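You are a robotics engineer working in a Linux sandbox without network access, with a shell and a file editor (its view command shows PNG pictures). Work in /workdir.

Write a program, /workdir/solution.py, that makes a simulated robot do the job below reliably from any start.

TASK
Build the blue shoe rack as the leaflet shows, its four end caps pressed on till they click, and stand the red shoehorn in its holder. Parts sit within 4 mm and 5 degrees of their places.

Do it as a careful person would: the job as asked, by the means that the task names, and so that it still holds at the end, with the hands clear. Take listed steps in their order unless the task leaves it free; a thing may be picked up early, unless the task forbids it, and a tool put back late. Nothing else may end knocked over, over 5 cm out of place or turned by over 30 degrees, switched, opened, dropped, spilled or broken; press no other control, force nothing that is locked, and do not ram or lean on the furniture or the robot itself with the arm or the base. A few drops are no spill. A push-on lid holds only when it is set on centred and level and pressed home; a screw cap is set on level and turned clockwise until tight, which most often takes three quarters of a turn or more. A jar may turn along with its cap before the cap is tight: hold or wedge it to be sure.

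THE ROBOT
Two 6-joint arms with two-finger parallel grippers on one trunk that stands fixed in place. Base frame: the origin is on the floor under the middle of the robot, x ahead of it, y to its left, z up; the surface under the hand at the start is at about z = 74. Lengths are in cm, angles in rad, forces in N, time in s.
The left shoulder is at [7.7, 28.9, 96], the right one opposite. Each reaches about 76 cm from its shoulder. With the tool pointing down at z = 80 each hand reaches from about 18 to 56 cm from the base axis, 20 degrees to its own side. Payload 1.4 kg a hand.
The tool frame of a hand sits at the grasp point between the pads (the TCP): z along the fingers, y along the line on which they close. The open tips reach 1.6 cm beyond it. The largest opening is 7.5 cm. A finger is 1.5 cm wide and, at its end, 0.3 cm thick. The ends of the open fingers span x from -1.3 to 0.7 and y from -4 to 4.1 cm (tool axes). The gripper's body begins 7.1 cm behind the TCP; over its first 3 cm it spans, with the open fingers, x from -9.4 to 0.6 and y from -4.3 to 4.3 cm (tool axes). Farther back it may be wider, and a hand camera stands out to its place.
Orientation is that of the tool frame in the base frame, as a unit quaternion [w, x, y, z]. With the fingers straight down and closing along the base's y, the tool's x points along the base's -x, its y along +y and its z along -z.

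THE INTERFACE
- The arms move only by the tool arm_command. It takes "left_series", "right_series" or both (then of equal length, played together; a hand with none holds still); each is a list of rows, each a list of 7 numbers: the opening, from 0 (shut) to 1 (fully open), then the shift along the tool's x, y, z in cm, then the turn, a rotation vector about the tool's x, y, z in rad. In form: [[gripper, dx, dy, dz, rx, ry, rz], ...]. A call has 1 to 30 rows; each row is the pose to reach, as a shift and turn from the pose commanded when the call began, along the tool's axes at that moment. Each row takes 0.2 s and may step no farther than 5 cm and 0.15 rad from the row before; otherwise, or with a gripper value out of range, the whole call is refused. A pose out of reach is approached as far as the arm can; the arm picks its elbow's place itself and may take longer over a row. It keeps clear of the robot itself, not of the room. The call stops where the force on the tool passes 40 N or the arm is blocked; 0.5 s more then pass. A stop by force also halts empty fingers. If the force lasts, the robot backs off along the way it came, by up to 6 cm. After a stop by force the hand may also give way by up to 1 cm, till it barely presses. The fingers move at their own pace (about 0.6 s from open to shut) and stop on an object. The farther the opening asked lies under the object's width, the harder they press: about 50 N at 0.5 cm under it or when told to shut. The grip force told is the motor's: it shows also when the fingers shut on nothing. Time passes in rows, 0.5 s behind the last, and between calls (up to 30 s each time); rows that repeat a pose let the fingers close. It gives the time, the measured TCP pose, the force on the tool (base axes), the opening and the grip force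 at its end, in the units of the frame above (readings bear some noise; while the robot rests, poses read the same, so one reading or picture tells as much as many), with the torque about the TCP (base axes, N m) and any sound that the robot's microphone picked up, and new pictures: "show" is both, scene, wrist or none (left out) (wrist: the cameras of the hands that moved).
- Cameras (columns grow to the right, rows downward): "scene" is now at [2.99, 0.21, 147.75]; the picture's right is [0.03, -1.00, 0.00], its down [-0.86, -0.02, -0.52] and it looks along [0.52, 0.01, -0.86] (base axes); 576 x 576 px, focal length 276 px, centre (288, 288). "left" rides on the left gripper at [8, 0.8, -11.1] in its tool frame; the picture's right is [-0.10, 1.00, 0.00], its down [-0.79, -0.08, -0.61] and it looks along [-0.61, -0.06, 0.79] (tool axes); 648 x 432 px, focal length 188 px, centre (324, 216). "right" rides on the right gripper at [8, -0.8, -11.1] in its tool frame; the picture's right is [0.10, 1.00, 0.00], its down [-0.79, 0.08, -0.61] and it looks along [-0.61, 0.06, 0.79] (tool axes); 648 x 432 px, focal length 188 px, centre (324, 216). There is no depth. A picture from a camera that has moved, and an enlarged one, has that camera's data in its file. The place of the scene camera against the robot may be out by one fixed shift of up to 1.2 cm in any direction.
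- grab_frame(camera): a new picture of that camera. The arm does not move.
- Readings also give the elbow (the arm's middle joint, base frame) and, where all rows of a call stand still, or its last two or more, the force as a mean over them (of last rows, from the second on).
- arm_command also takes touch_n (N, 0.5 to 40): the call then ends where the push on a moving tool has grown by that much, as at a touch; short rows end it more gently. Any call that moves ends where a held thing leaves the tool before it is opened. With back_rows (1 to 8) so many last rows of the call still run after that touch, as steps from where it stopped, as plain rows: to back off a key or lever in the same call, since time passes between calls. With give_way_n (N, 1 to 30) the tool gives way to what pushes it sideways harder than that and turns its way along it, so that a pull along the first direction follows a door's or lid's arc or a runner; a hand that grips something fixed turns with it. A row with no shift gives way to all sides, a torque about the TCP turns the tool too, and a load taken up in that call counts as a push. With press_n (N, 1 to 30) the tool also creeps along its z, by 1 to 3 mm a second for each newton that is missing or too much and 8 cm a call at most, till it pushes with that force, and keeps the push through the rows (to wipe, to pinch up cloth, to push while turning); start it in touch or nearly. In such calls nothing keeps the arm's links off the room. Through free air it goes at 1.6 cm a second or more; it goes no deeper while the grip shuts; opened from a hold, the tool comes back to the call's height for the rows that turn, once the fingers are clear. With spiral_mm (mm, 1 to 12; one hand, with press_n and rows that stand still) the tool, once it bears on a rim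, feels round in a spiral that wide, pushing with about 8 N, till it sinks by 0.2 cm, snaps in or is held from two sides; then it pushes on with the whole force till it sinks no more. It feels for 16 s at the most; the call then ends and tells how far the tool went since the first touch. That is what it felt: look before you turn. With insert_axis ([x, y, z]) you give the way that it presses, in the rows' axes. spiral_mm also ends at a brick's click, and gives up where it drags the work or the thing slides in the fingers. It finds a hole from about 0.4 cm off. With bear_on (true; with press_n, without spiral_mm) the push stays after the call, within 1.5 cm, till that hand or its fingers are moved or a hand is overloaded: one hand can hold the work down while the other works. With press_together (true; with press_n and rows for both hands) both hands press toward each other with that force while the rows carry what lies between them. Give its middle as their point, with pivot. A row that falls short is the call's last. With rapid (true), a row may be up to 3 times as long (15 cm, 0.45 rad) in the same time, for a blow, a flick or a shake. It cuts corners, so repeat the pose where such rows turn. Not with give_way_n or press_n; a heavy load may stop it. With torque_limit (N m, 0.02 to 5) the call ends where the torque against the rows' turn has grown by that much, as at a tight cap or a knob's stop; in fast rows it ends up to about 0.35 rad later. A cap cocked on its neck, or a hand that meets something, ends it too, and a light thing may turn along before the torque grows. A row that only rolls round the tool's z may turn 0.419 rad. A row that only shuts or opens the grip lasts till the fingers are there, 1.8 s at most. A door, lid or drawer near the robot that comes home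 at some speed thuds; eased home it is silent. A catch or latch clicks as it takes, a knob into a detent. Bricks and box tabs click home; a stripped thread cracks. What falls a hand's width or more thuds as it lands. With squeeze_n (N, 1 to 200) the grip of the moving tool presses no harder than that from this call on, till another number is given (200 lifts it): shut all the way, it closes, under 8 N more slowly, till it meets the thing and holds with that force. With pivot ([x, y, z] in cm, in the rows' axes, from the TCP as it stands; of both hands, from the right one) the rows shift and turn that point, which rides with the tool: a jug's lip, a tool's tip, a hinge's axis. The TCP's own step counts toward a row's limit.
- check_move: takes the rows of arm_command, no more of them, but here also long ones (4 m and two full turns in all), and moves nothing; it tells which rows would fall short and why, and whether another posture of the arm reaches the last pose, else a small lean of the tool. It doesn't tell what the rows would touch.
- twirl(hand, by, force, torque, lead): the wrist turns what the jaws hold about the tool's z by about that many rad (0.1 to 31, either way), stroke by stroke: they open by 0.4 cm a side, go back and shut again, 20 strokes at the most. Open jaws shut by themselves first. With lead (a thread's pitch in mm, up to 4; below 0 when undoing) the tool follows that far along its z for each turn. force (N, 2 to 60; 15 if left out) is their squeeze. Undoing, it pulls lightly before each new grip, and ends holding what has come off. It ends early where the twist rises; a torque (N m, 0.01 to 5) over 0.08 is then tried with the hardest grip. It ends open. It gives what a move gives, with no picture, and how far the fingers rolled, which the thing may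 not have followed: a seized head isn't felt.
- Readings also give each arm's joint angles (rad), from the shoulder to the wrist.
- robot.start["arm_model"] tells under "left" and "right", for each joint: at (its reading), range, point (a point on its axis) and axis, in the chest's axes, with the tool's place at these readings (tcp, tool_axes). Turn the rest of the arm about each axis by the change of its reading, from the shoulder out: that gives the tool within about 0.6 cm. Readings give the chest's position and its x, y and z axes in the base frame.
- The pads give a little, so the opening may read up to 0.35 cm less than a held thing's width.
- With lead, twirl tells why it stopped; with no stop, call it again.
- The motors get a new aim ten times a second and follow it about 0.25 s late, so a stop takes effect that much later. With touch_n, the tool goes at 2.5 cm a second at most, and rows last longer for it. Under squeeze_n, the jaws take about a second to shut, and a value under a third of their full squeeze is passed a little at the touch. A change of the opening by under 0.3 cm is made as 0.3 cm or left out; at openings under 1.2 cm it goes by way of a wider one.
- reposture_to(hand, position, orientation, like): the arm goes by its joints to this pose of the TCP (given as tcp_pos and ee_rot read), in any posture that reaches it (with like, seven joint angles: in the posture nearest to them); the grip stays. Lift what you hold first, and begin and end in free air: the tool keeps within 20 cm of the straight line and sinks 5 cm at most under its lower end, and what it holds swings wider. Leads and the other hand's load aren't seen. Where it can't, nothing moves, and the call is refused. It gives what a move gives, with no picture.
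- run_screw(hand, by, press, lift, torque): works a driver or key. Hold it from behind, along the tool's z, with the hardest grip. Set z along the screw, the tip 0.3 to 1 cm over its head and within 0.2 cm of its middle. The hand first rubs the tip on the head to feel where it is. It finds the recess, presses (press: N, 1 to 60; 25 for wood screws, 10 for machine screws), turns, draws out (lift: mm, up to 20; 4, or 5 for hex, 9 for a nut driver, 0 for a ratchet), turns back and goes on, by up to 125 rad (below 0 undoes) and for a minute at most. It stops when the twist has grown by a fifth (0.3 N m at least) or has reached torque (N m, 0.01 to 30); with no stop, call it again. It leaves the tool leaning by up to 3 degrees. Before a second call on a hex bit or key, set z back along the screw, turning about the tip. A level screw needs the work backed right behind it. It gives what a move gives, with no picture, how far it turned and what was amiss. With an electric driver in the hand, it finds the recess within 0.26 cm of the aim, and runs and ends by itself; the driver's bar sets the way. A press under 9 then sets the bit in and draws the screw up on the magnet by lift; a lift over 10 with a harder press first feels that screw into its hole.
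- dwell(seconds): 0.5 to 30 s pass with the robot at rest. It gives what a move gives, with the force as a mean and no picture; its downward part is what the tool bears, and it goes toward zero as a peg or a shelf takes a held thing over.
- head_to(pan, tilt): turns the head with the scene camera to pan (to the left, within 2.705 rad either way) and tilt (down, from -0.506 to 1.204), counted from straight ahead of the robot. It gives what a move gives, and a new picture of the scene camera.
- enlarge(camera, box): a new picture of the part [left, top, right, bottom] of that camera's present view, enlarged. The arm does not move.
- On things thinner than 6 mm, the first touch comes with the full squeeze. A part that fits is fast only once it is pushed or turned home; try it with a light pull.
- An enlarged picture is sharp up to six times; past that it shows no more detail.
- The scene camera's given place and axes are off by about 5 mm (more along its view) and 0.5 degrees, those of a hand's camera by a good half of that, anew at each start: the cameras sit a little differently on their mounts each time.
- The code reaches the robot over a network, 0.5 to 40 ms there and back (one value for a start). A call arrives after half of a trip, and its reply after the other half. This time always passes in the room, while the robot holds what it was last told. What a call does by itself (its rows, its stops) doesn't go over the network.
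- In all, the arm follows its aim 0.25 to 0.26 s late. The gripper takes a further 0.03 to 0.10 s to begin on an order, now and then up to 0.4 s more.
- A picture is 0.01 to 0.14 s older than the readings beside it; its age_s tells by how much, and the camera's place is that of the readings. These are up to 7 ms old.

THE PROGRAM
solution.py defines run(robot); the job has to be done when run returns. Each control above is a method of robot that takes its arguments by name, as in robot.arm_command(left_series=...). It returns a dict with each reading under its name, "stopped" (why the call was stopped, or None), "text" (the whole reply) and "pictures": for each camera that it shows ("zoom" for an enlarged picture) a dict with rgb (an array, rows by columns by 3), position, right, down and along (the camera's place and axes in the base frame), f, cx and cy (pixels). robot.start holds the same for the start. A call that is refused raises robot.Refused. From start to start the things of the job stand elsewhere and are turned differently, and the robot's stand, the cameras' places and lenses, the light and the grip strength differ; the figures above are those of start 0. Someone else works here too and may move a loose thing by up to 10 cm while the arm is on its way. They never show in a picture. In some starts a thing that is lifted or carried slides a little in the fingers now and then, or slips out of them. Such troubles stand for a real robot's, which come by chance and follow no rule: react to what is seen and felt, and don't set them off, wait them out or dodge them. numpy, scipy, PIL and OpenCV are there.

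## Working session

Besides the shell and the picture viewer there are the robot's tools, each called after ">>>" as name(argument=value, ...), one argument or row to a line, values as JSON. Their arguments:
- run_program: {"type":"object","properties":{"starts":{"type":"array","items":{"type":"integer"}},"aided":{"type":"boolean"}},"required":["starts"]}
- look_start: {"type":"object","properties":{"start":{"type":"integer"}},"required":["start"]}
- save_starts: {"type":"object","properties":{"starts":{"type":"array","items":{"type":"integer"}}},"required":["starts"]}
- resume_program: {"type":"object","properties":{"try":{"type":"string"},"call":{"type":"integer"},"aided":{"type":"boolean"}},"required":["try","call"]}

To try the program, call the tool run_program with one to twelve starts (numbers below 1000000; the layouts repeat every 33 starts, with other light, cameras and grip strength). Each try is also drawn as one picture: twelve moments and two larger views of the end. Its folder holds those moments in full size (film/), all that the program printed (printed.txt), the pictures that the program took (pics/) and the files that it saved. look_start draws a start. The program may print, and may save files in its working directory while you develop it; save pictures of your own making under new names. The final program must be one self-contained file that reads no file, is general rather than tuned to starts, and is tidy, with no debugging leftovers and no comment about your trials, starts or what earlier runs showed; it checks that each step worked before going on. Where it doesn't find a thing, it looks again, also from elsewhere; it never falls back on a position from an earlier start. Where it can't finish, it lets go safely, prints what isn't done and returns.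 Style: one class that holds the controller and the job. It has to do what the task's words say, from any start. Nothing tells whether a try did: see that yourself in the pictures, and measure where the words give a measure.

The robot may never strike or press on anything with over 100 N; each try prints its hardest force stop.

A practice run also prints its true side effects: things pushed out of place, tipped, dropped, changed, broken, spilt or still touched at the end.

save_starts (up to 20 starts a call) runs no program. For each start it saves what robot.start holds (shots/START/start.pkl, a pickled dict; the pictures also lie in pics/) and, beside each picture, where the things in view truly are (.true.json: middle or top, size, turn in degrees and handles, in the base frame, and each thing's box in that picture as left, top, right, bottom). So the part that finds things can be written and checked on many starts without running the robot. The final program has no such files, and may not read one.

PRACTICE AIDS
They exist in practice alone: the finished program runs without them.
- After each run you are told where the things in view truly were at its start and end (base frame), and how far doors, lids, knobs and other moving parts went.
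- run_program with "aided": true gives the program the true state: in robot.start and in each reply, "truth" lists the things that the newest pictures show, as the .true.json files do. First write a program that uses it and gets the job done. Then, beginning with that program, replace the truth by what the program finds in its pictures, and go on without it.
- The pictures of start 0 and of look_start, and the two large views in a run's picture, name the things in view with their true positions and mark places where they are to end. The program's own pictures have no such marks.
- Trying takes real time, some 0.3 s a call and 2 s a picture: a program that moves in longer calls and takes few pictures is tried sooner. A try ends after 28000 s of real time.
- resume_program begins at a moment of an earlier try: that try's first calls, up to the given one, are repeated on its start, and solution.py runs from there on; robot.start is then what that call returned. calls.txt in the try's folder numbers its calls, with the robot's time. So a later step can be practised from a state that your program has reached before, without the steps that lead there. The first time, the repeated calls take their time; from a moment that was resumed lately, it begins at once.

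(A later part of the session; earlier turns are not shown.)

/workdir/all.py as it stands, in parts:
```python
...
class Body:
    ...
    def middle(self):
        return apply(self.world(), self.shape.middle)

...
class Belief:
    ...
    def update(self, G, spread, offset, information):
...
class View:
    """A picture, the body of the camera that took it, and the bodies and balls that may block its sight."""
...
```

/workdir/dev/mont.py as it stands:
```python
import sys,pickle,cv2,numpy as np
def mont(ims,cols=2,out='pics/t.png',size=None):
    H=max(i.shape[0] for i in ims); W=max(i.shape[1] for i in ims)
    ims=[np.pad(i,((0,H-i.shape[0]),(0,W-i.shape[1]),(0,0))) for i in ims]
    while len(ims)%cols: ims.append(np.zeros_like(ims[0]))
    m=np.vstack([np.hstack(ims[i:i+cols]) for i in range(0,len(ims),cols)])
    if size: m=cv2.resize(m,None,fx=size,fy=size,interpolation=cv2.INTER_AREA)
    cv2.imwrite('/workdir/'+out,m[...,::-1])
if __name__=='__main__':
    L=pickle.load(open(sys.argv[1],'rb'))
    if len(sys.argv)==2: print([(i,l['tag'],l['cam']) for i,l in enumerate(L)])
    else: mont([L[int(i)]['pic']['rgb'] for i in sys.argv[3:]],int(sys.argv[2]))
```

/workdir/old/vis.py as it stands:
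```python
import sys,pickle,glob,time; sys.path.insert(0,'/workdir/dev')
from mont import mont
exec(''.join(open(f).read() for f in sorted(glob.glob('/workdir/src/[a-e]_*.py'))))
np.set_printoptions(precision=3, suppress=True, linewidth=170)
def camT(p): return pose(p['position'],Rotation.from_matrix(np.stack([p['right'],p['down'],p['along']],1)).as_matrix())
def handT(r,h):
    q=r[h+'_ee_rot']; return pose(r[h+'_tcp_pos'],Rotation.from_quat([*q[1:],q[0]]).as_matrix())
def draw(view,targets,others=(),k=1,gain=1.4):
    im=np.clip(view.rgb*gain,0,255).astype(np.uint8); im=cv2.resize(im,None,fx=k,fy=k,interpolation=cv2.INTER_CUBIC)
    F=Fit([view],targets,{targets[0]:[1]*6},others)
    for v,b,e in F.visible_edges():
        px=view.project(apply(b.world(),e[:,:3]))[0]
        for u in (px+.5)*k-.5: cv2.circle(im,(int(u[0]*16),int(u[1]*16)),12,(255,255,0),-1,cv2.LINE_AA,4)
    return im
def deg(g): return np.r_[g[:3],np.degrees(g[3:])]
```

```bash
cd /workdir; tail -n 70 runs/015_start8/log.txt | cut -c1-230; echo; tail -n 25 runs/015_start4/log.txt | cut -c1-230; tail -20 runs/015_start4/printed.txt
```

```text
   47   fingers 0 -> 1.46 F [-6.3 -1.4  1.3]
   47  insert right (13.5 9.8 0.6|0) c250
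   47   path right 2 to (53.5 -0.8 93.0|h3 t36 l0) gaps [2.02 2.  ]
   48   obs#53 OK FOOT 0.85/803 POST 0.93/228 POST 0.00/0 moved 0.15 0.03  | POST err [ 0.12  0.17 -0.06]
   48   miss 0.97 [-0.88 -0.27  0.98]
   48   settle x4 [-0.07 -0.21 -0.26]
   49   obs#54 OK FOOT 0.85/793 POST 0.95/227 POST 0.00/0 moved 0.13 0.01  | POST err [ 0.18  0.15 -0.23]
   49   miss 0.18 [-0.14 -0.07 -0.3 ]
   49   settle x3 [-0.04 -0.03 -0.03]
   49   lower False short [0.69 0.13 1.04] F [6.  4.9 1. ] -> [4.4 3.  6.9]
   50    cmd 10 {'press_n': 10, 'insert_axis': [0.6516085407401627, -0.01152715844141294, 0.7584678201827302], 'spiral_mm': 3} lag [0.59 0.03 2.68] F [-2.  -1.2  3. ] w 1.46 stopped in row 10 (right hand): it sank and bears again,
   50   press right  => False
   50   lower True short [ 0.14  0.09 -0.02] F [-2.  -1.2  3. ] -> [-0.8 -0.8  2.3]
   50  let_go right FOOT(38.1 5.1 74.0|-57) c268
   50   fingers 2.5 -> 2.47 F [-0.7  0.4  0.1]
   51  obs#55 OK FOOT 0.85/828 POST 0.96/169 POST 0.00/0 moved 0.21 0.25  | POST err [ 0.12  0.18 -0.11]
   51  miss 0.16 [0.02 0.   0.16]
   51 fit_part post (-13.5 -9.8 0.6|0) c273
   51  miss 58.13 [ 46.01 -35.52  -0.  ]
   51  miss 61.63 [ 50.69 -35.06  -0.  ]
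   51  pick Plan(2.2 right POST@(68.3 -24.6 86.3|h36 t51 l-0) ->(22.4 11.0 74.6|-57)) c273
   52   path right 5 to (65.1 -26.9 89.4|h36 t51 l-0) gaps [1.45 1.8 ]
   52   obs#56 OK POST 0.96/132 STAND 0.93/151 moved 0.34  | POST err [ 0.3   0.39 -0.07]
   52   settle x2 [ 0.02 -0.04  0.15]
   52   obs#57 OK POST 0.97/108 STAND 0.95/132 moved 0.07  | POST err [ 0.32  0.38 -0.06]
   52   fingers 0 -> 1.46 F [-10.3  -0.6   0. ]
   52  insert right (-13.5 -9.8 0.6|0) c284
   52   path right 3 to (22.5 10.8 91.1|h108 t51 l-0) gaps [1.98 2.  ]
   54   obs#58 OK FOOT 0.77/725 POST 0.97/212 POST 0.92/130 moved 0.20 0.06  | POST err [-0.07 -0.07 -0.19]
   54   miss 0.60 [ 0.2  -0.37  1.44]
   54   settle x2 [0.04 0.03 0.11]
   55   obs#59 OK FOOT 0.80/687 POST 0.97/211 POST 0.99/130 moved 0.19 0.02  | POST err [-0.04 -0.07 -0.13]
   55   miss 0.15 [-0.07  0.12  0.2 ]
   55   settle x1 [ 0.03 -0.04 -0.01]
   55   lower False short [-0.35  0.74  1.08] F [-1.3  0.2  0.9] -> [-2.2 -4.7 10.1]
   55    cmd 10 {'press_n': 10, 'insert_axis': [0.8384115272184326, 0.0248777663214087, 0.5444696573456717], 'spiral_mm': 3} lag [0.07 0.08 1.04] F [ 0.4 -2.4  2.2] w 1.48 stopped in row 10 (right hand): it sank and bears again, o
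   55   press right  => False
   55   lower False short [-0.59  1.17  1.35] F [ 0.4 -2.4  2.2] -> [ 1.6 -7.4 15.6]
   57   obs#60 FAIL FOOT 0.39/778 POST 0.78/198 POST 0.76/130 moved 0.00 0.00  | POST err [-0.07 -0.78 -0.09]
   58   obs#61 FAIL FOOT 0.37/770 POST 0.80/204 POST 0.60/130 moved 0.00 0.00  | POST err [-0.07 -0.78 -0.09]
   58   !! Setback the post and its seat are not to be seen
   58  !! Setback the post and its seat are not to be seen
   58 review  c306
   58  path right 2 to (36.0 -31.0 114.0|h0 t54 l0) gaps [-0.05  2.5 ]
   59  obs#62 OK FOOT 0.89/1265 moved 1.00 
   59  obs#63 OK TRAY 0.85/971 moved 0.18 
   59  obs#64 OK STAND 0.99/286 moved 0.15 
   59  obs#65 OK FRAME 0.82/421 moved 0.02  | FRAME err [ 0.14  0.01 -0.  ]
   60  obs#66 OK FRAME 0.76/434 moved 0.21  | FRAME err [ 0.31 -0.15 -0.  ]
   60  obs#67 OK CAP 0.91/172 moved 0.01 
   60  obs#68 OK CAP 0.92/172 moved 0.00 
   60  obs#69 OK CAP 0.83/171 moved 0.01 
   61   obs#70 OK CAP 0.82/138 moved 0.20 
   61  find CAP(61.8 -32.8 74.0|-0)  None => True
   61 fit_part post (-13.5 -9.8 0.6|0) c320
   61  insert right (-13.5 -9.8 0.6|0) c320
   61   path right 2 to (22.1 9.0 91.1|h111 t52 l0) gaps [2.5 2. ]
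   63   obs#71 OK FOOT 0.82/790 POST 0.72/258 POST 0.84/131 moved 0.06 1.75  | POST err [-0.56  0.98 -1.53]
   63   miss 0.95 [-0.12  0.93  0.61]
   63   settle x4 [-0.03 -0.03 -0.01]
   64   obs#72 OK FOOT 0.81/816 POST 0.62/268 POST 0.88/129 moved 0.23 0.04  | POST err [-0.5   0.95 -1.52]
   64   miss 0.18 [-0.17  0.04  0.01]
   64   settle x1 [-0.02  0.04  0.02]
   64   lower True short [0.05 0.06 0.02] F [-0.8  0.2  0.8] -> [-0.9  0.7  2.2]
   64   lower False short [-0.56  1.05  1.35] F [-0.9  0.7  2.2] -> [-0.9 -2.5 12.6]
   66   obs#73 FAIL FOOT 0.78/913 POST 0.57/277 POST 0.87/129 moved 0.00 0.00  | POST err [-0.58  1.25 -1.62]
   67   obs#74 FAIL FOOT 0.71/921 POST 0.50/321 POST 0.88/129 moved 0.00 0.00  | POST err [-0.58  1.25 -1.62]
   67   !! Setback the post and its seat are not to be seen
   67  !! Setback the post and its seat are not to be seen
   67 end calls 344

   36   settle x2 [ 0.12  0.   -0.01]
   36   fingers 0 -> 1.48 F [1.8 0.3 3.7]
   36  insert right (-13.5 9.8 0.6|0) c191
   36   path right 3 to (36.9 17.7 92.8|h25 t36 l-0) gaps [1.97 2.  ]
   38   obs#43 OK FOOT 0.84/822 POST 0.88/177 moved 0.30 0.37  | POST err [ 0.45  0.12 -0.12]
   38   miss 0.62 [-0.15  0.17  1.92]
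   38   settle x4 [ 0.07  0.05 -0.14]
   39   obs#44 OK FOOT 0.84/789 POST 0.88/188 moved 0.21 0.01  | POST err [ 0.48  0.06 -0.17]
   39   miss 0.20 [-0.18  0.07 -0.24]
   39   settle x4 [-0.04 -0.11  0.06]
   39   lower False short [ 0.1  -0.03  1.04] F [3.9 9.2 1.9] -> [ 0.1  3.2 12.4]
   39    cmd 10 {'press_n': 10, 'insert_axis': [0.5668550489690645, -0.05028817391843528, 0.8222812493436956], 'spiral_mm': 3} lag [ 0.42 -0.1   0.  ] F [ 2.  -1.8  5.2] w 1.48 None | right joints allow a turn about the tool's z o
   39   press right  => False
   41   obs#45 OK FOOT 0.81/869 POST 0.84/185 moved 0.13 0.19  | POST err [ 0.64  0.27 -0.1 ]
   41   miss 2.54 [-2.19 -1.28  0.26]
   41   settle x4 [-0.07 -0.13 -0.13]
   42   obs#46 OK FOOT 0.83/805 POST 0.81/202 moved 0.06 0.06  | POST err [ 0.6   0.14 -0.1 ]
   42   miss 0.25 [-0.18 -0.16 -0.16]
   42   settle x4 [-0.08 -0.26 -0.2 ]
   42   lower False short [0.36 0.13 1.08] F [-3.  -2.6  0.5] -> [ 0.4  2.9 11. ]
   42    cmd 10 {'press_n': 10, 'insert_axis': [0.5936913026745239, -0.04284036326740742, 0.8035517036281759], 'spiral_mm': 3} lag [ 0.17 -0.19  0.15] F [-0.9 -5.6  8.6] w 1.48 None | right joints allow a turn about the tool's z o
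   42   press right  => False
   43   obs#47 OK FOOT 0.79/849 POST 0.80/192 moved 0.05 0.77  | POST err [ 0.32  0.13 -0.15]
   44   miss 3.94 [-3.4  -1.99 -0.09]
   44 end calls 233
Not finished: row 1 steps farther than a row can; nothing moved
```

```bash
cd /workdir; grep -n "fit_part post" runs/015_start8/log.txt | head -1; awk '/fit_part post/{f=1} f' runs/015_start8/log.txt | head -42 | cut -c1-420; grep "cmd 10" runs/015_start4/log.txt runs/015_start8/log.txt | cut -c150-700; cat dev/o.py; ls runs/015_start8 | head -20
```

```text
182:   41 fit_part post (-13.5 9.8 0.6|0) c208
   41 fit_part post (-13.5 9.8 0.6|0) c208
   41  miss 51.16 [ 20.13 -47.03  -0.  ]
   41  miss 52.76 [ 24.81 -46.56  -0.  ]
   41  miss 54.72 [ 29.49 -46.09  -0.  ]
   41  miss 56.99 [ 34.16 -45.62  -0.  ]
   41  pick Plan(2.9 right POST@(58.8 -25.4 87.2|h21 t44 l-0) ->(38.9 21.7 74.6|-57)) c208
   41   path left 2 to (36.0 31.0 114.0|h-0 t54 l-0) gaps [2.5 2.5]
   41   path right 2 to (55.6 -26.6 90.8|h21 t44 l-0) gaps [2.5  1.09]
   41   obs#46 OK POST 0.80/101 STAND 0.96/217 moved 0.33  | POST err [ 0.22  0.39 -0.08]
   41   settle x1 [0.08 0.1  0.07]
   41   obs#47 OK POST 0.85/79 STAND 0.98/175 moved 0.05  | POST err [ 0.25  0.39 -0.08]
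   41   fingers 0 -> 1.48 F [-5.6 -1.3  0. ]
   41  insert right (-13.5 9.8 0.6|0) c219
   41   path right 3 to (38.7 21.6 92.2|h48 t44 l0) gaps [2.11 2.  ]
   43   obs#48 OK FOOT 0.94/432 POST 0.98/227 moved 0.41 0.15  | POST err [-0.11  0.07 -0.14]
   43   miss 0.73 [ 0.41 -0.06  2.  ]
   43   settle x4 [ 0.11 -0.03 -0.01]
   44   obs#49 OK FOOT 0.90/480 POST 0.98/220 moved 0.14 0.05  | POST err [-0.13  0.01 -0.11]
   44   miss 0.04 [-0.02  0.03 -0.08]
   44   lower True short [-0.02  0.12  0.28] F [2.  3.1 0.6] -> [-0.6  0.2  2.2]
   44   lower True short [-0.04  0.14  0.11] F [-0.6  0.2  2.2] -> [-0.8 -0.1  4.9]
   44  let_go right FOOT(38.1 5.1 74.0|-57) c234
   44   fingers 2.5 -> 2.47 F [-4.4 -8.  -0.7]
   46  obs#50 OK FOOT 0.90/661 POST 0.92/143 moved 0.25 0.35  | POST err [-0.19 -0.02 -0.22]
   46  miss 0.16 [-0.03 -0.01  0.16]
   46 fit_part post (13.5 9.8 0.6|0) c239
   46  miss 25.88 [  9.99 -23.88  -0.  ]
   46  miss 27.62 [ 14.67 -23.4   -0.  ]
   46  miss 29.99 [ 19.35 -22.91  -0.  ]
   46  pick Plan(1.1 right POST@(63.4 -24.7 88.0|h-9 t36 l-0) ->(53.6 -0.8 74.6|-57)) c239
   46   path right 3 to (60.5 -24.2 92.1|h-9 t36 l-0) gaps [1.6  1.03]
   47   obs#51 OK POST 0.88/139 STAND 0.65/166 moved 0.33  | POST err [ 0.32  0.19 -0.08]
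   47   settle x2 [0.13 0.12 0.07]
   47   obs#52 OK POST 0.81/123 STAND 1.00/164 moved 0.06  | POST err [ 0.28  0.22 -0.07]
   47   settle x1 [ 0.1  -0.03  0.08]
   47   fingers 0 -> 1.46 F [-6.3 -1.4  1.3]
   47  insert right (13.5 9.8 0.6|0) c250
   47   path right 2 to (53.5 -0.8 93.0|h3 t36 l0) gaps [2.02 2.  ]
   48   obs#53 OK FOOT 0.85/803 POST 0.93/228 POST 0.00/0 moved 0.15 0.03  | POST err [ 0.12  0.17 -0.06]
   48   miss 0.97 [-0.88 -0.27  0.98]
   48   settle x4 [-0.07 -0.21 -0.26]
   49   obs#54 OK FOOT 0.85/793 POST 0.95/227 POST 0.00/0 moved 0.13 0.01  | POST err [ 0.18  0.15 -0.23]
} lag [ 0.42 -0.1   0.  ] F [ 2.  -1.8  5.2] w 1.48 None | right joints allow a turn about the tool's z of: [1.396, -2.793] / the right tool went since the first touch: [0.02, -0.11, 0.0]
} lag [ 0.17 -0.19  0.15] F [-0.9 -5.6  8.6] w 1.48 None | right joints allow a turn about the tool's z of: [1.396, -2.618] / the right tool went since the first touch: [0.08, 0.08, -0.07]
} lag [0.59 0.03 2.68] F [-2.  -1.2  3. ] w 1.46 stopped in row 10 (right hand): it sank and bears again, or is held from two sides; the commanded pose is now the measured one | right joints allow a turn about the tool's z of: [1.571, -2.443] / the right tool went since the first touch: [-0.5, -0.2, -2.79] / stopped in row 10 (right hand): it sank and bears again, or is held from two sides; the commanded pose is now the measured one
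lag [0.07 0.08 1.04] F [ 0.4 -2.4  2.2] w 1.48 stopped in row 10 (right hand): it sank and bears again, or is held from two sides; the commanded pose is now the measured one | right joints allow a turn about the tool's z of: [2.793, -1.396] / the right tool went since the first touch: [-0.02, -0.14, -1.2] / stopped in row 10 (right hand): it sank and bears again, or is held from two sides; the commanded pose is now the measured one
import sys,cv2,glob,numpy as np
sys.path.insert(0,'/workdir/dev'); from mont import mont
d=glob.glob('/workdir/runs/%s*'%sys.argv[1])[0]
ims=[cv2.imread('%s/o%03d.jpg'%(d,int(n)))[...,::-1] for n in sys.argv[2:]]
w=max(i.shape[1] for i in ims); cols=max(1,min(len(ims),1900//w))
mont(ims,cols,size=min(1,1750/w) if cols==1 else None)
calls.txt
film
film.png
log.txt
o001.jpg
o001.pkl
o002.jpg
o002.pkl
o003.jpg
o003.pkl
o004.jpg
o004.pkl
o005.jpg
o005.pkl
o006.jpg
o006.pkl
o007.jpg
o007.pkl
o008.jpg
o008.pkl
```

```bash
cd /workdir; python3 dev/o.py 015_start8 54 59 60 72
```

```text
(no output)
```

View /workdir/pics/t.png

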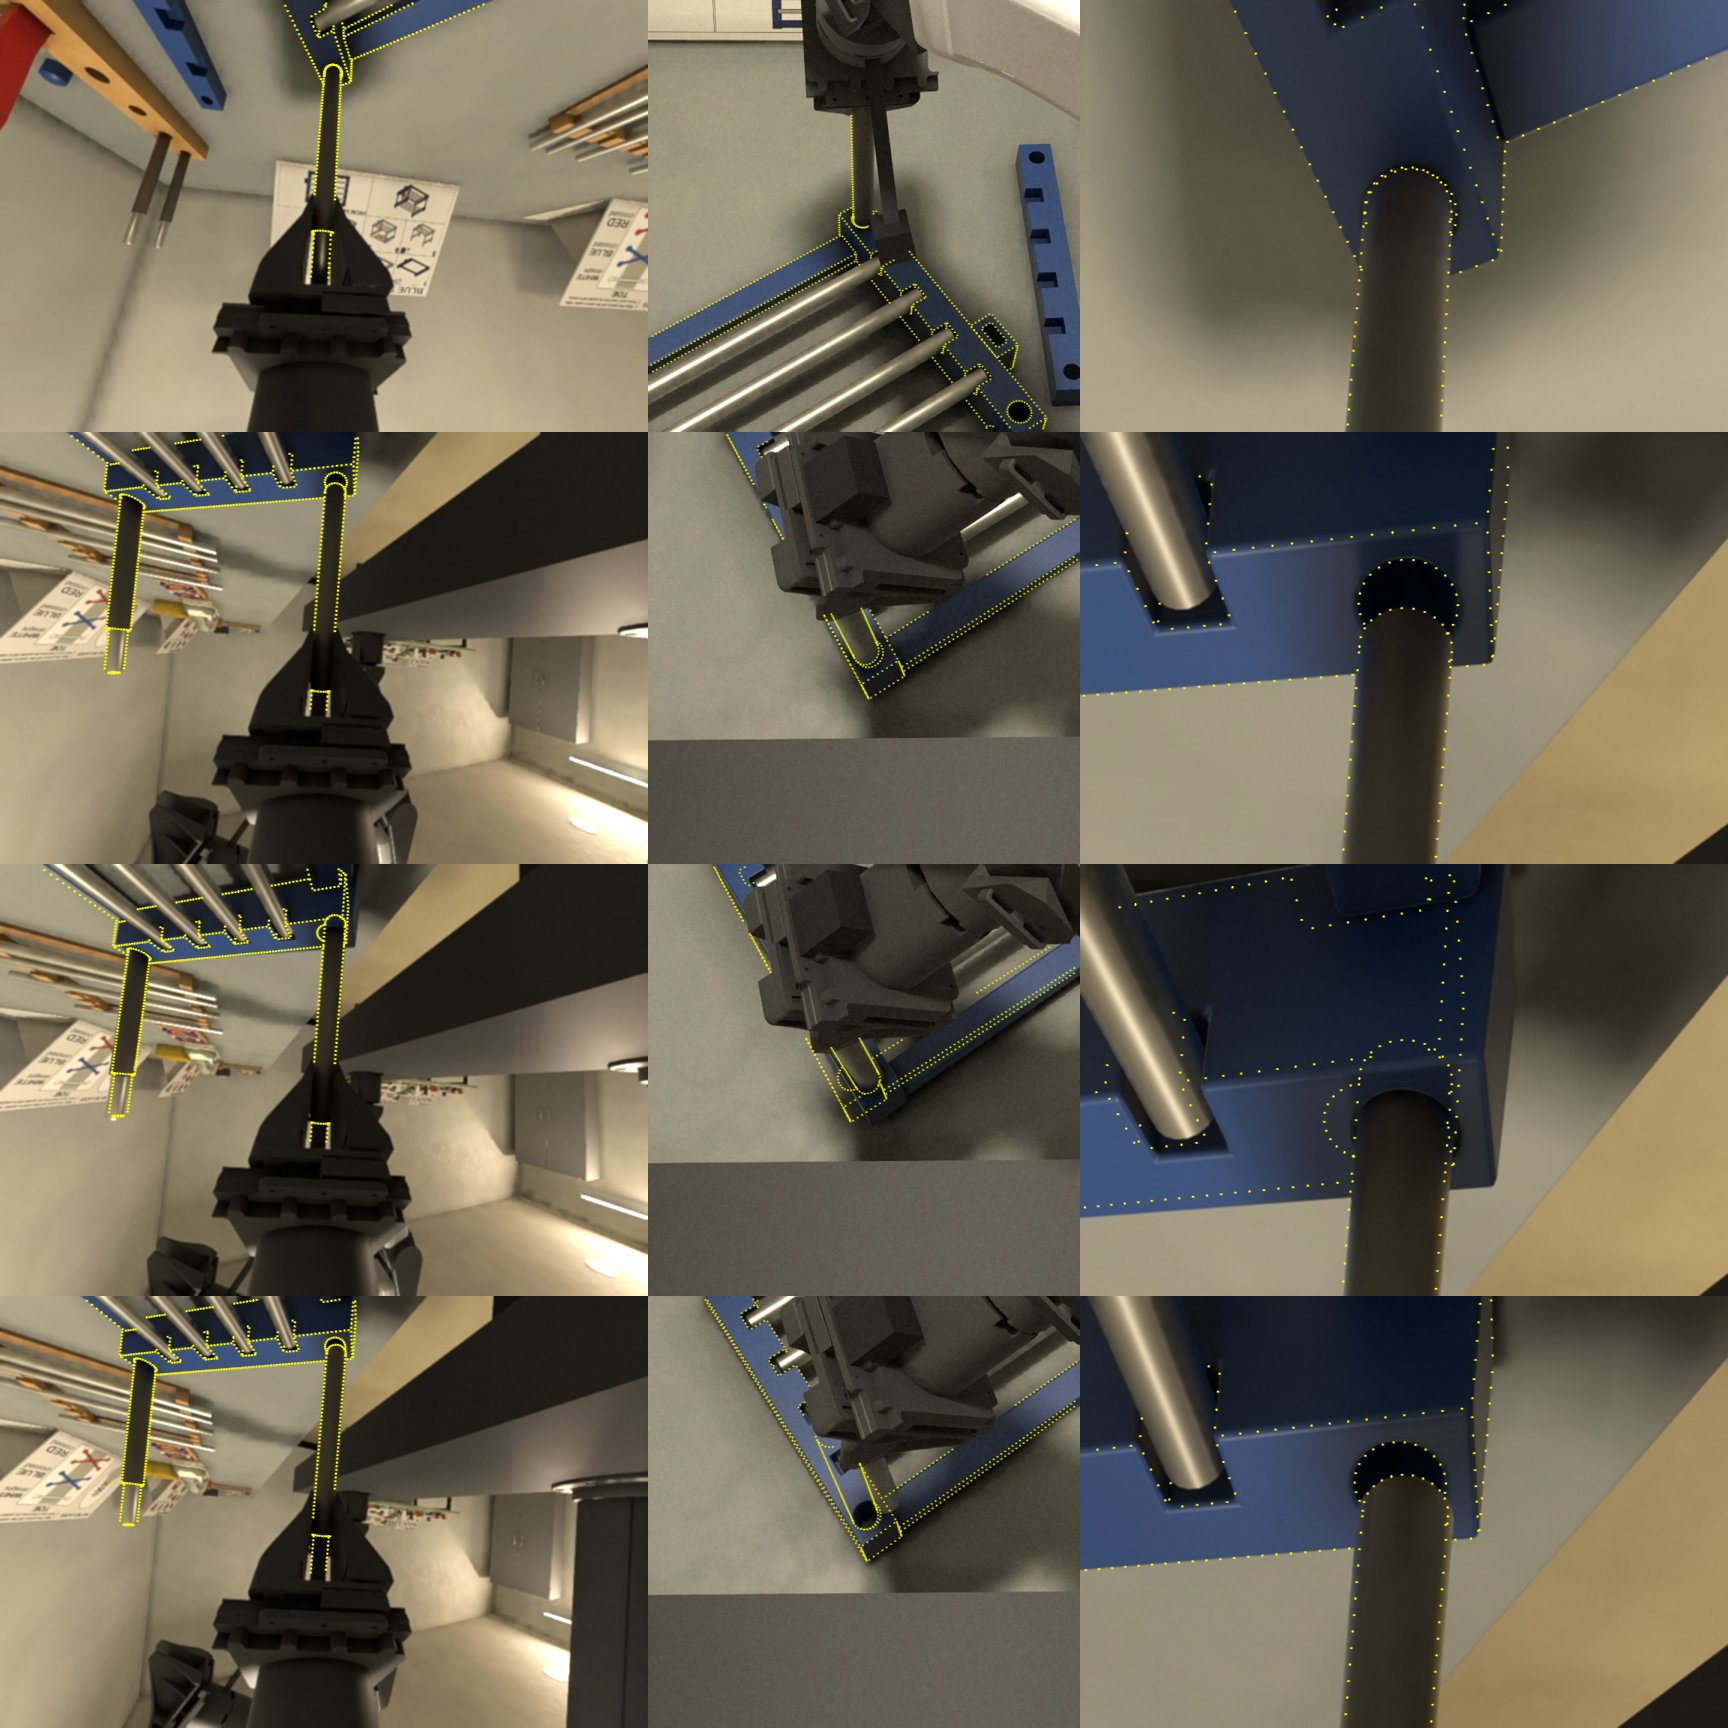

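```bash
cd /workdir; sed -n 195,233p runs/015_start4/calls.txt | cut -c1-160; tail -2 runs/015_start8/calls.txt | cut -c1-200; ls -la --time-style=full-iso runs/015_start8/o001.jpg runs/015_start8/o074.jpg runs/014_start8/o001.jpg runs/015_start8/calls.txt runs/014_start8/calls.txt solution.py; awk '{print $2,$3}' runs/015_start8/calls.txt | awk '{print $2}' | sort | uniq -c | sort -rn | head; cat runs/015_start8/printed.txt | tail -5
```

```text
195 341.2 s arm_command
196 341.2 s grab_frame
197 341.3 s enlarge
198 341.3 s enlarge
199 345.4 s arm_command
200 347.7 s arm_command
201 350.0 s arm_command
202 352.3 s arm_command
203 352.3 s grab_frame
204 352.4 s enlarge
205 352.4 s enlarge
206 355.9 s arm_command
207 358.2 s arm_command
208 360.6 s arm_command
209 362.9 s arm_command
210 365.0 s arm_command
211 381.7 s arm_command
212 383.1 s arm_command
213 383.1 s grab_frame
214 383.1 s enlarge
215 383.1 s enlarge
216 386.8 s arm_command
217 389.2 s arm_command
218 391.5 s arm_command
219 393.8 s arm_command
220 393.8 s grab_frame
221 393.8 s enlarge
222 393.9 s enlarge
223 397.2 s arm_command
224 399.5 s arm_command
225 401.8 s arm_command
226 404.2 s arm_command
227 405.9 s arm_command
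228 422.7 s arm_command
229 424.0 s arm_command
230 424.0 s grab_frame
231 424.1 s enlarge
232 424.1 s enlarge
343 598.8 s enlarge
344 598.9 s enlarge
-rw-r--r-- 1 agent agent  9201 1970-01-01 00:00:00.000000000 +0000 runs/014_start8/calls.txt
-rw-r--r-- 1 agent agent 31277 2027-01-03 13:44:11.627233151 +0000 runs/014_start8/o001.jpg
-rw-r--r-- 1 agent agent  7749 1970-01-01 00:00:00.000000000 +0000 runs/015_start8/calls.txt
-rw-r--r-- 1 agent agent 30938 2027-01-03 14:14:57.723795407 +0000 runs/015_start8/o001.jpg
-rw-r--r-- 1 agent agent 88859 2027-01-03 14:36:21.313779255 +0000 runs/015_start8/o074.jpg
-rw-r--r-- 1 agent agent 84308 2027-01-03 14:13:33.513044898 +0000 solution.py
    344 s
Setback: the post and its seat are not to be seen
Setback: the post and its seat are not to be seen
Not finished: the post and its seat are not to be seen
```

```bash
cd /workdir; cat dev/dims.py dev/vis.py; python3 - <<'E'
import json,glob
d=json.load(open(sorted(glob.glob('/workdir/shots/8/pics/*scene.true.json'))[0]))
for t in (d if isinstance(d,list) else d.get('things',d)): print(t)
E
```

```text
from vis import *
from scipy.spatial import cKDTree
def tune(make,P,items,iters=4,fixed=(),reach=3,sd=.3):
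    """items: (view, body, free, others); body.shape is replaced"""
    names=[k for k in P if k not in fixed]
    for it in range(iters):
        S=make(**P); Sp=[make(**{**P,k:P[k]+.002}) for k in names]
        H=np.eye(len(names))/sd**2; g=np.zeros(len(names)); sh=[]
        for v,b,free,oth in items: b.shape=S
        for v,b,free,oth in items:
            F=Fit([v],[b],free,oth).refine((3,2)); sh.append(F.share(b))
            for _,_,e in F.visible_edges():
                px,n,d,M=F.linearise(v,b,e); J=np.einsum('ni,nik->nk',n,M); eye=apply(inv(b.world()),v.camera.world()[:3,3])
                cols=[]
                for s in Sp:
                    o=s.outline(eye); dist,i=cKDTree(o[:,:3]).query(e[:,:3])
                    cols.append(np.where(dist<.02,((v.project(apply(b.world(),o[i,:3]))[0]-px)*n).sum(1)/.002,0))
                Jp=np.stack(cols,1); sc=v.f/d; wide=np.ceil(max(reach,.15*np.median(sc)))
                w,st=Fit.nearby_edges(v,b.shape.colour,px,n,wide); noise=np.hypot(.4,.025*sc)
                W=np.clip((st-.015)/.05,0,1)*(st/(st[:,:1]+1e-9))/(1+(w/(noise[:,None]*(4 if it<2 else 2)))**2)**2
                k=W.argmax(1); r=w[np.arange(len(k)),k]; W=W.max(1)/noise**2
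                A=np.linalg.inv(J.T@(J*W[:,None])+np.diag(F.spread**-2.)); C=Jp.T@(J*W[:,None])
                H+=Jp.T@(Jp*W[:,None])-C@A@C.T; g+=Jp.T@(W*r)-C@A@(J.T@(W*r))
        d=np.linalg.solve(H,g)
        for k,x in zip(names,d): P[k]+=x
        print(it,round(np.mean(sh),3),{k:round(float(P[k]),3) for k in names},flush=True)
    return P
def bar(x,inward,h,w,dep,hw,back,L,n1,n2):
    N=(-n2,-n1,n1,n2); bk,fr=sorted((x-back*inward,x-hw*inward)),sorted((x-back*inward,x+hw*inward))
    ends=[-L]+[y+s*w/2 for y in N for s in(-1,1)]+[L]
    return [[(bk[0],-L,0),(bk[1],L,h)],[(fr[0],-L,0),(fr[1],L,h-dep)]]+[[(fr[0],a,h-dep),(fr[1],b,h)] for a,b in zip(ends[::2],ends[1::2])]
def gripper(T,pic,w=7.5):
    hand=Body(T.copy(),HAND); c=Body(inv(T)@camT(pic),parent=hand)
    return hand,View(pic,c),[hand]+[Body(pose((0,sd*w/2,0)),f,hand) for sd,f in zip((-1,1),FINGERS)]
if __name__=='__main__':
    def foot(span,pitch,h,w,dep,hw,back,L,n1,n2,cy,cw,ch,cz,h0,h1,hx,hz,r,sx,sy,sw,sl):
        return Shape('blue',boxes=bar(span,-1,h,w,dep,hw,back,L,n1,n2)+bar(-span,1,h,w,dep,hw,back,L,n1,n2)+[[(hw-span,y-cw,cz),(span-hw,y+cw,ch)] for y in(-cy,cy)]+[[(span+hw,h0,0),(hx,h1,hz)]],
            rings=[(x,y,h,r) for x in(-span,span) for y in(-pitch,pitch)],lines=rectangle(sx-sw,sx+sw,sy-sl,sy+sl,hz+.01))
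    P=dict(span=13.55,pitch=9.83,h=3.6,w=1.45,dep=1.3,hw=1.3,back=0.,L=11.2,n1=2.01,n2=6.02,cy=9.83,cw=1.1,ch=1.2,cz=0.,h0=-5.58,h1=-2.42,hx=16.7,hz=3.5,r=.88,sx=15.8,sy=-4.,sw=.5,sl=1.01)
    out=pickle.load(open('dev/cal.pkl','rb')); items=[]; fitems=[]
    for s in(1,3):
        L=pickle.load(open(f'runs/007_start{s}/log.pkl','rb')); tr=[t for t in L[0]['truth'] if 'foot' in t['name']][0]
        b=Body(flat(*tr['centre'][:2],74,np.radians(tr['yaw']))@pose((-0.92,0,0)),FOOT)
        for l,d in list(zip([l for l in L if l['tag']=='cal'],out[s]))[::3]:
            hand,v,oth=gripper(d['read'],l['pic']); hand.T=d['true'].copy(); items.append((v,b,{hand:[1,1,1,.1,.1,.1]},oth))
        for l in L[:3]:
            c=Body(camT(l['pic'])); v=View(l['pic'],c); Fit([v],[b],{c:[1,1,1,.01,.01,.01]}).solve(); items.append((v,b,{c:[1,1,1,.01,.01,.01]},[]))
    L=pickle.load(open('runs/005_start3/log.pkl','rb'))
    for i,zs in((8,(9,10)),(11,(12,13))):
        hand,v,oth=gripper(handT(L[i]['read'],'right'),L[i]['pic']); Fit([v],[b],{hand:[.7]*3+[.05]*3},oth).solve()
        for z in zs:
            c=Body(v.camera.world()); items.append((View(L[z]['pic'],c),b,{c:[.05]*3+[.003]*3},[]))
    tune(foot,P,items,6,fixed=('L',))
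    def frame(pitch,h,w,dep,hw,back,L,n1,n2,r): return Shape('blue',boxes=bar(0,-1,h,w,dep,hw,back,L,n1,n2),rings=[(0,y,h,r) for y in(-pitch,pitch)])
    items=[]
    for i,T in((3,flat(58.5,-2.6,74,np.radians(175))),(4,flat(52.7,-23.1,74,np.radians(91))),(1,flat(52.7,-23.1,74,np.radians(91))),(16,flat(58.5,-2.6,74,np.radians(175))),(18,flat(52.7,-23.1,74,np.radians(91)))):
        c=Body(camT(L[i]['pic'])); v=View(L[i]['pic'],c); b=Body(T,FRAME); k=.01 if i<5 else .05
        F=Fit([v],[b],{c:[1,1,1,k,k,k]}).solve(); print(F.share(b)); items.append((v,b,{c:[1,1,1,k,k,k]},[]))
    tune(frame,dict(pitch=9.83,h=2.6,w=1.38,dep=1.3,hw=1.3,back=0.,L=11.2,n1=2.01,n2=6.02,r=.66),items,4,fixed=('L',))
import sys,pickle,glob,time,json; sys.path.insert(0,'/workdir/dev')
from mont import mont
exec(compile(''.join(open(f).read() for f in sorted(glob.glob('/workdir/src/[a-z]_*.py'))),'all.py','exec'))
open('/workdir/all.py','w').write(''.join(open(f).read() for f in sorted(glob.glob('/workdir/src/[a-z]_*.py'))))
np.set_printoptions(precision=3, suppress=True, linewidth=170)
def camT(p): return pose(p['position'],Rotation.from_matrix(np.stack([p['right'],p['down'],p['along']],1)).as_matrix())
def handT(r,h):
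    q=r[h+'_ee_rot']; return pose(r[h+'_tcp_pos'],Rotation.from_quat([*q[1:],q[0]]).as_matrix())
def draw(view,targets,k=1,gain=1.4):
    im=np.clip(view.rgb*gain,0,255).astype(np.uint8); im=cv2.resize(im,None,fx=k,fy=k,interpolation=cv2.INTER_CUBIC)
    F=Fit.__new__(Fit); F.views,F.targets=[view],targets
    for v,b,e in F.visible_edges():
        px=view.project(apply(b.world(),e[:,:3]))[0]
        for u in (px+.5)*k-.5: cv2.circle(im,(int(u[0]*16),int(u[1]*16)),10,(255,255,0),-1,cv2.LINE_AA,4)
    return im
def deg(g): return np.r_[g[:3],np.degrees(g[3:])]
{'name': 'blue rack foot', 'centre': [55.9, 8.8, 75.8], 'size': [31.5, 22.4, 3.6], 'yaw': -88.0, 'tilt': 0, 'foot_top_z': [74.0, 77.6], 'box': [245, 239, 334, 302]}
{'name': 'steel rail', 'centre': [49.0, 52.3, 76.0], 'size': [26.7, 1.3, 1.3], 'yaw': -5.0, 'tilt': 0, 'foot_top_z': [75.4, 76.7], 'box': [152, 248, 188, 299]}
{'name': 'steel rail', 'centre': [48.7, 49.2, 76.0], 'size': [26.7, 1.3, 1.3], 'yaw': -5.0, 'tilt': 0, 'foot_top_z': [75.4, 76.7], 'box': [160, 242, 200, 301]}
{'name': 'steel rail', 'centre': [48.5, 46.1, 76.0], 'size': [26.7, 1.3, 1.3], 'yaw': -5.0, 'tilt': 0, 'foot_top_z': [75.4, 76.7], 'box': [169, 243, 207, 303]}
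{'name': 'steel rail', 'centre': [48.2, 43.0, 76.0], 'size': [26.7, 1.3, 1.3], 'yaw': -5.0, 'tilt': 0, 'foot_top_z': [75.4, 76.7], 'box': [177, 244, 214, 305]}
{'name': 'steel rail', 'centre': [48.0, 40.0, 76.0], 'size': [26.7, 1.3, 1.3], 'yaw': -5.0, 'tilt': 0, 'foot_top_z': [75.4, 76.7], 'box': [186, 246, 222, 308]}
{'name': 'steel rail', 'centre': [47.7, 36.9, 76.0], 'size': [26.7, 1.3, 1.3], 'yaw': -5.0, 'tilt': 0, 'foot_top_z': [75.4, 76.7], 'box': [195, 247, 230, 310]}
{'name': 'steel rail', 'centre': [47.5, 33.8, 76.0], 'size': [26.7, 1.3, 1.3], 'yaw': -5.0, 'tilt': 0, 'foot_top_z': [75.4, 76.7], 'box': [203, 282, 220, 312]}
{'name': 'steel rail', 'centre': [47.2, 30.7, 76.0], 'size': [26.7, 1.3, 1.3], 'yaw': -5.0, 'tilt': 0, 'foot_top_z': [75.4, 76.7], 'box': [212, 289, 224, 314]}
{'name': 'grey rack post', 'centre': [59.2, -25.6, 84.1], 'size': [1.6, 1.6, 19.1], 'yaw': -85.0, 'tilt': 0, 'foot_top_z': [74.6, 93.7]}
{'name': 'grey rack post', 'centre': [63.9, -25.2, 84.1], 'size': [1.6, 1.6, 19.1], 'yaw': -85.0, 'tilt': 0, 'foot_top_z': [74.6, 93.7]}
{'name': 'grey rack post', 'centre': [68.5, -24.7, 84.1], 'size': [1.6, 1.6, 19.1], 'yaw': -85.0, 'tilt': 0, 'foot_top_z': [74.6, 93.7]}
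{'name': 'grey rack post', 'centre': [73.2, -24.3, 84.1], 'size': [1.6, 1.6, 19.1], 'yaw': -85.0, 'tilt': 0, 'foot_top_z': [74.6, 93.7], 'box': [401, 208, 410, 220]}
{'name': 'blue side frame', 'centre': [50.2, -10.7, 75.3], 'size': [2.6, 22.4, 2.6], 'yaw': -88.0, 'tilt': 0, 'foot_top_z': [74.0, 76.6], 'box': [349, 316, 354, 325]}
{'name': 'blue side frame', 'centre': [50.9, -15.6, 75.3], 'size': [2.6, 22.4, 2.6], 'yaw': 92.0, 'tilt': 0, 'foot_top_z': [74.0, 76.6], 'box': [363, 267, 370, 325]}
{'name': 'red shoehorn', 'centre': [54.6, -26.5, 82.1], 'size': [1.0, 3.9, 15.0], 'yaw': -85.0, 'tilt': 3, 'foot_top_z': [74.6, 89.6], 'box': [396, 281, 403, 289]}
```

```bash
cd /workdir; cat > dev/load.py <<'E'
from vis import *
import types
_m=types.ModuleType('<run_path>'); _m.__dict__.update(globals()); _m._shared=lambda n: globals()[n]; sys.modules['<run_path>']=_m
def load(run,n):
    d=pickle.load(open('%s/o%03d.pkl'%(glob.glob('/workdir/runs/%s*'%run)[0],n),'rb'))
    d['views']=[View(dict(p,rgb=cv2.imdecode(p['rgb'],1)),c,s,b) for p,c,s,b in d['views']]
    return d
E
cd dev; python3 - <<'E'
from load import *
for n in (49,50,55,58,62,71):
    d=load('015_start8',n)
    print(n,[ (t['name'][-4:],t['centre'],t.get('foot_top_z'),t['tilt']) for t in d['truth'] if 'post' in t['name'] or 'foot' in t['name']][:4], [b.middle() for b in d['targets']])
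print([ (t['centre'],t.get('foot_top_z')) for t in d['truth'] if 'rail' in t['name']][:4])
E
```

```text
49 [('foot', [39.0, 4.2, 75.8], [74.0, 77.6], 0), ('post', [39.4, 21.7, 87.3], [77.7, 96.8], 0), ('post', [63.9, -25.2, 84.1], [74.6, 93.7], 0), ('post', [68.5, -24.7, 84.1], [74.6, 93.7], 0)] [array([38.583,  4.278, 75.72 ]), array([38.947, 21.711, 87.258])]
50 [('foot', [39.0, 4.2, 75.8], [74.0, 77.6], 0), ('post', [39.5, 21.7, 84.4], [74.8, 93.9], 0), ('post', [63.9, -25.2, 84.1], [74.6, 93.7], 0), ('post', [68.5, -24.7, 84.1], [74.6, 93.7], 0)] [array([38.59 ,  4.283, 75.72 ]), array([38.875, 21.732, 84.025])]
55 [('foot', [39.0, 4.2, 75.8], [74.0, 77.6], 0), ('post', [39.5, 21.7, 84.3], [74.8, 93.9], 0), ('post', [54.0, -1.1, 84.3], [74.8, 93.9], 0), ('post', [68.6, -24.7, 84.1], [74.6, 93.7], 0)] [array([38.581,  4.291, 75.72 ]), array([53.658, -0.855, 84.025])]
58 [('foot', [39.0, 4.2, 75.8], [74.0, 77.6], 0), ('post', [39.5, 21.7, 84.3], [74.8, 93.9], 0), ('post', [54.0, -1.1, 84.3], [74.8, 93.9], 0), ('post', [23.1, 10.8, 88.9], [79.3, 98.4], 1)] [array([38.554,  4.333, 75.72 ]), array([22.666, 10.946, 88.719])]
62 [('foot', [38.9, 3.1, 75.8], [74.0, 77.6], 0), ('post', [38.5, 20.6, 84.3], [74.8, 93.9], 0), ('post', [54.2, -1.4, 84.3], [74.8, 93.9], 0), ('post', [36.2, -30.9, 112.6], [103.0, 122.2], 4)] [array([38.58 ,  4.328, 75.72 ])]
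71 [('foot', [38.9, 3.1, 75.8], [74.0, 77.6], 0), ('post', [38.5, 20.6, 84.3], [74.8, 93.9], 0), ('post', [54.2, -1.4, 84.3], [74.8, 93.9], 0), ('post', [23.0, 9.0, 89.4], [79.8, 99.0], 1)] [array([38.426,  3.353, 75.72 ]), array([22.403,  9.148, 89.145])]
[([49.0, 52.3, 76.0], [75.4, 76.7]), ([43.2, 7.4, 76.9], [76.3, 77.6]), ([40.1, 5.0, 76.9], [76.3, 77.6]), ([36.7, 2.7, 76.9], [76.3, 77.6])]
```

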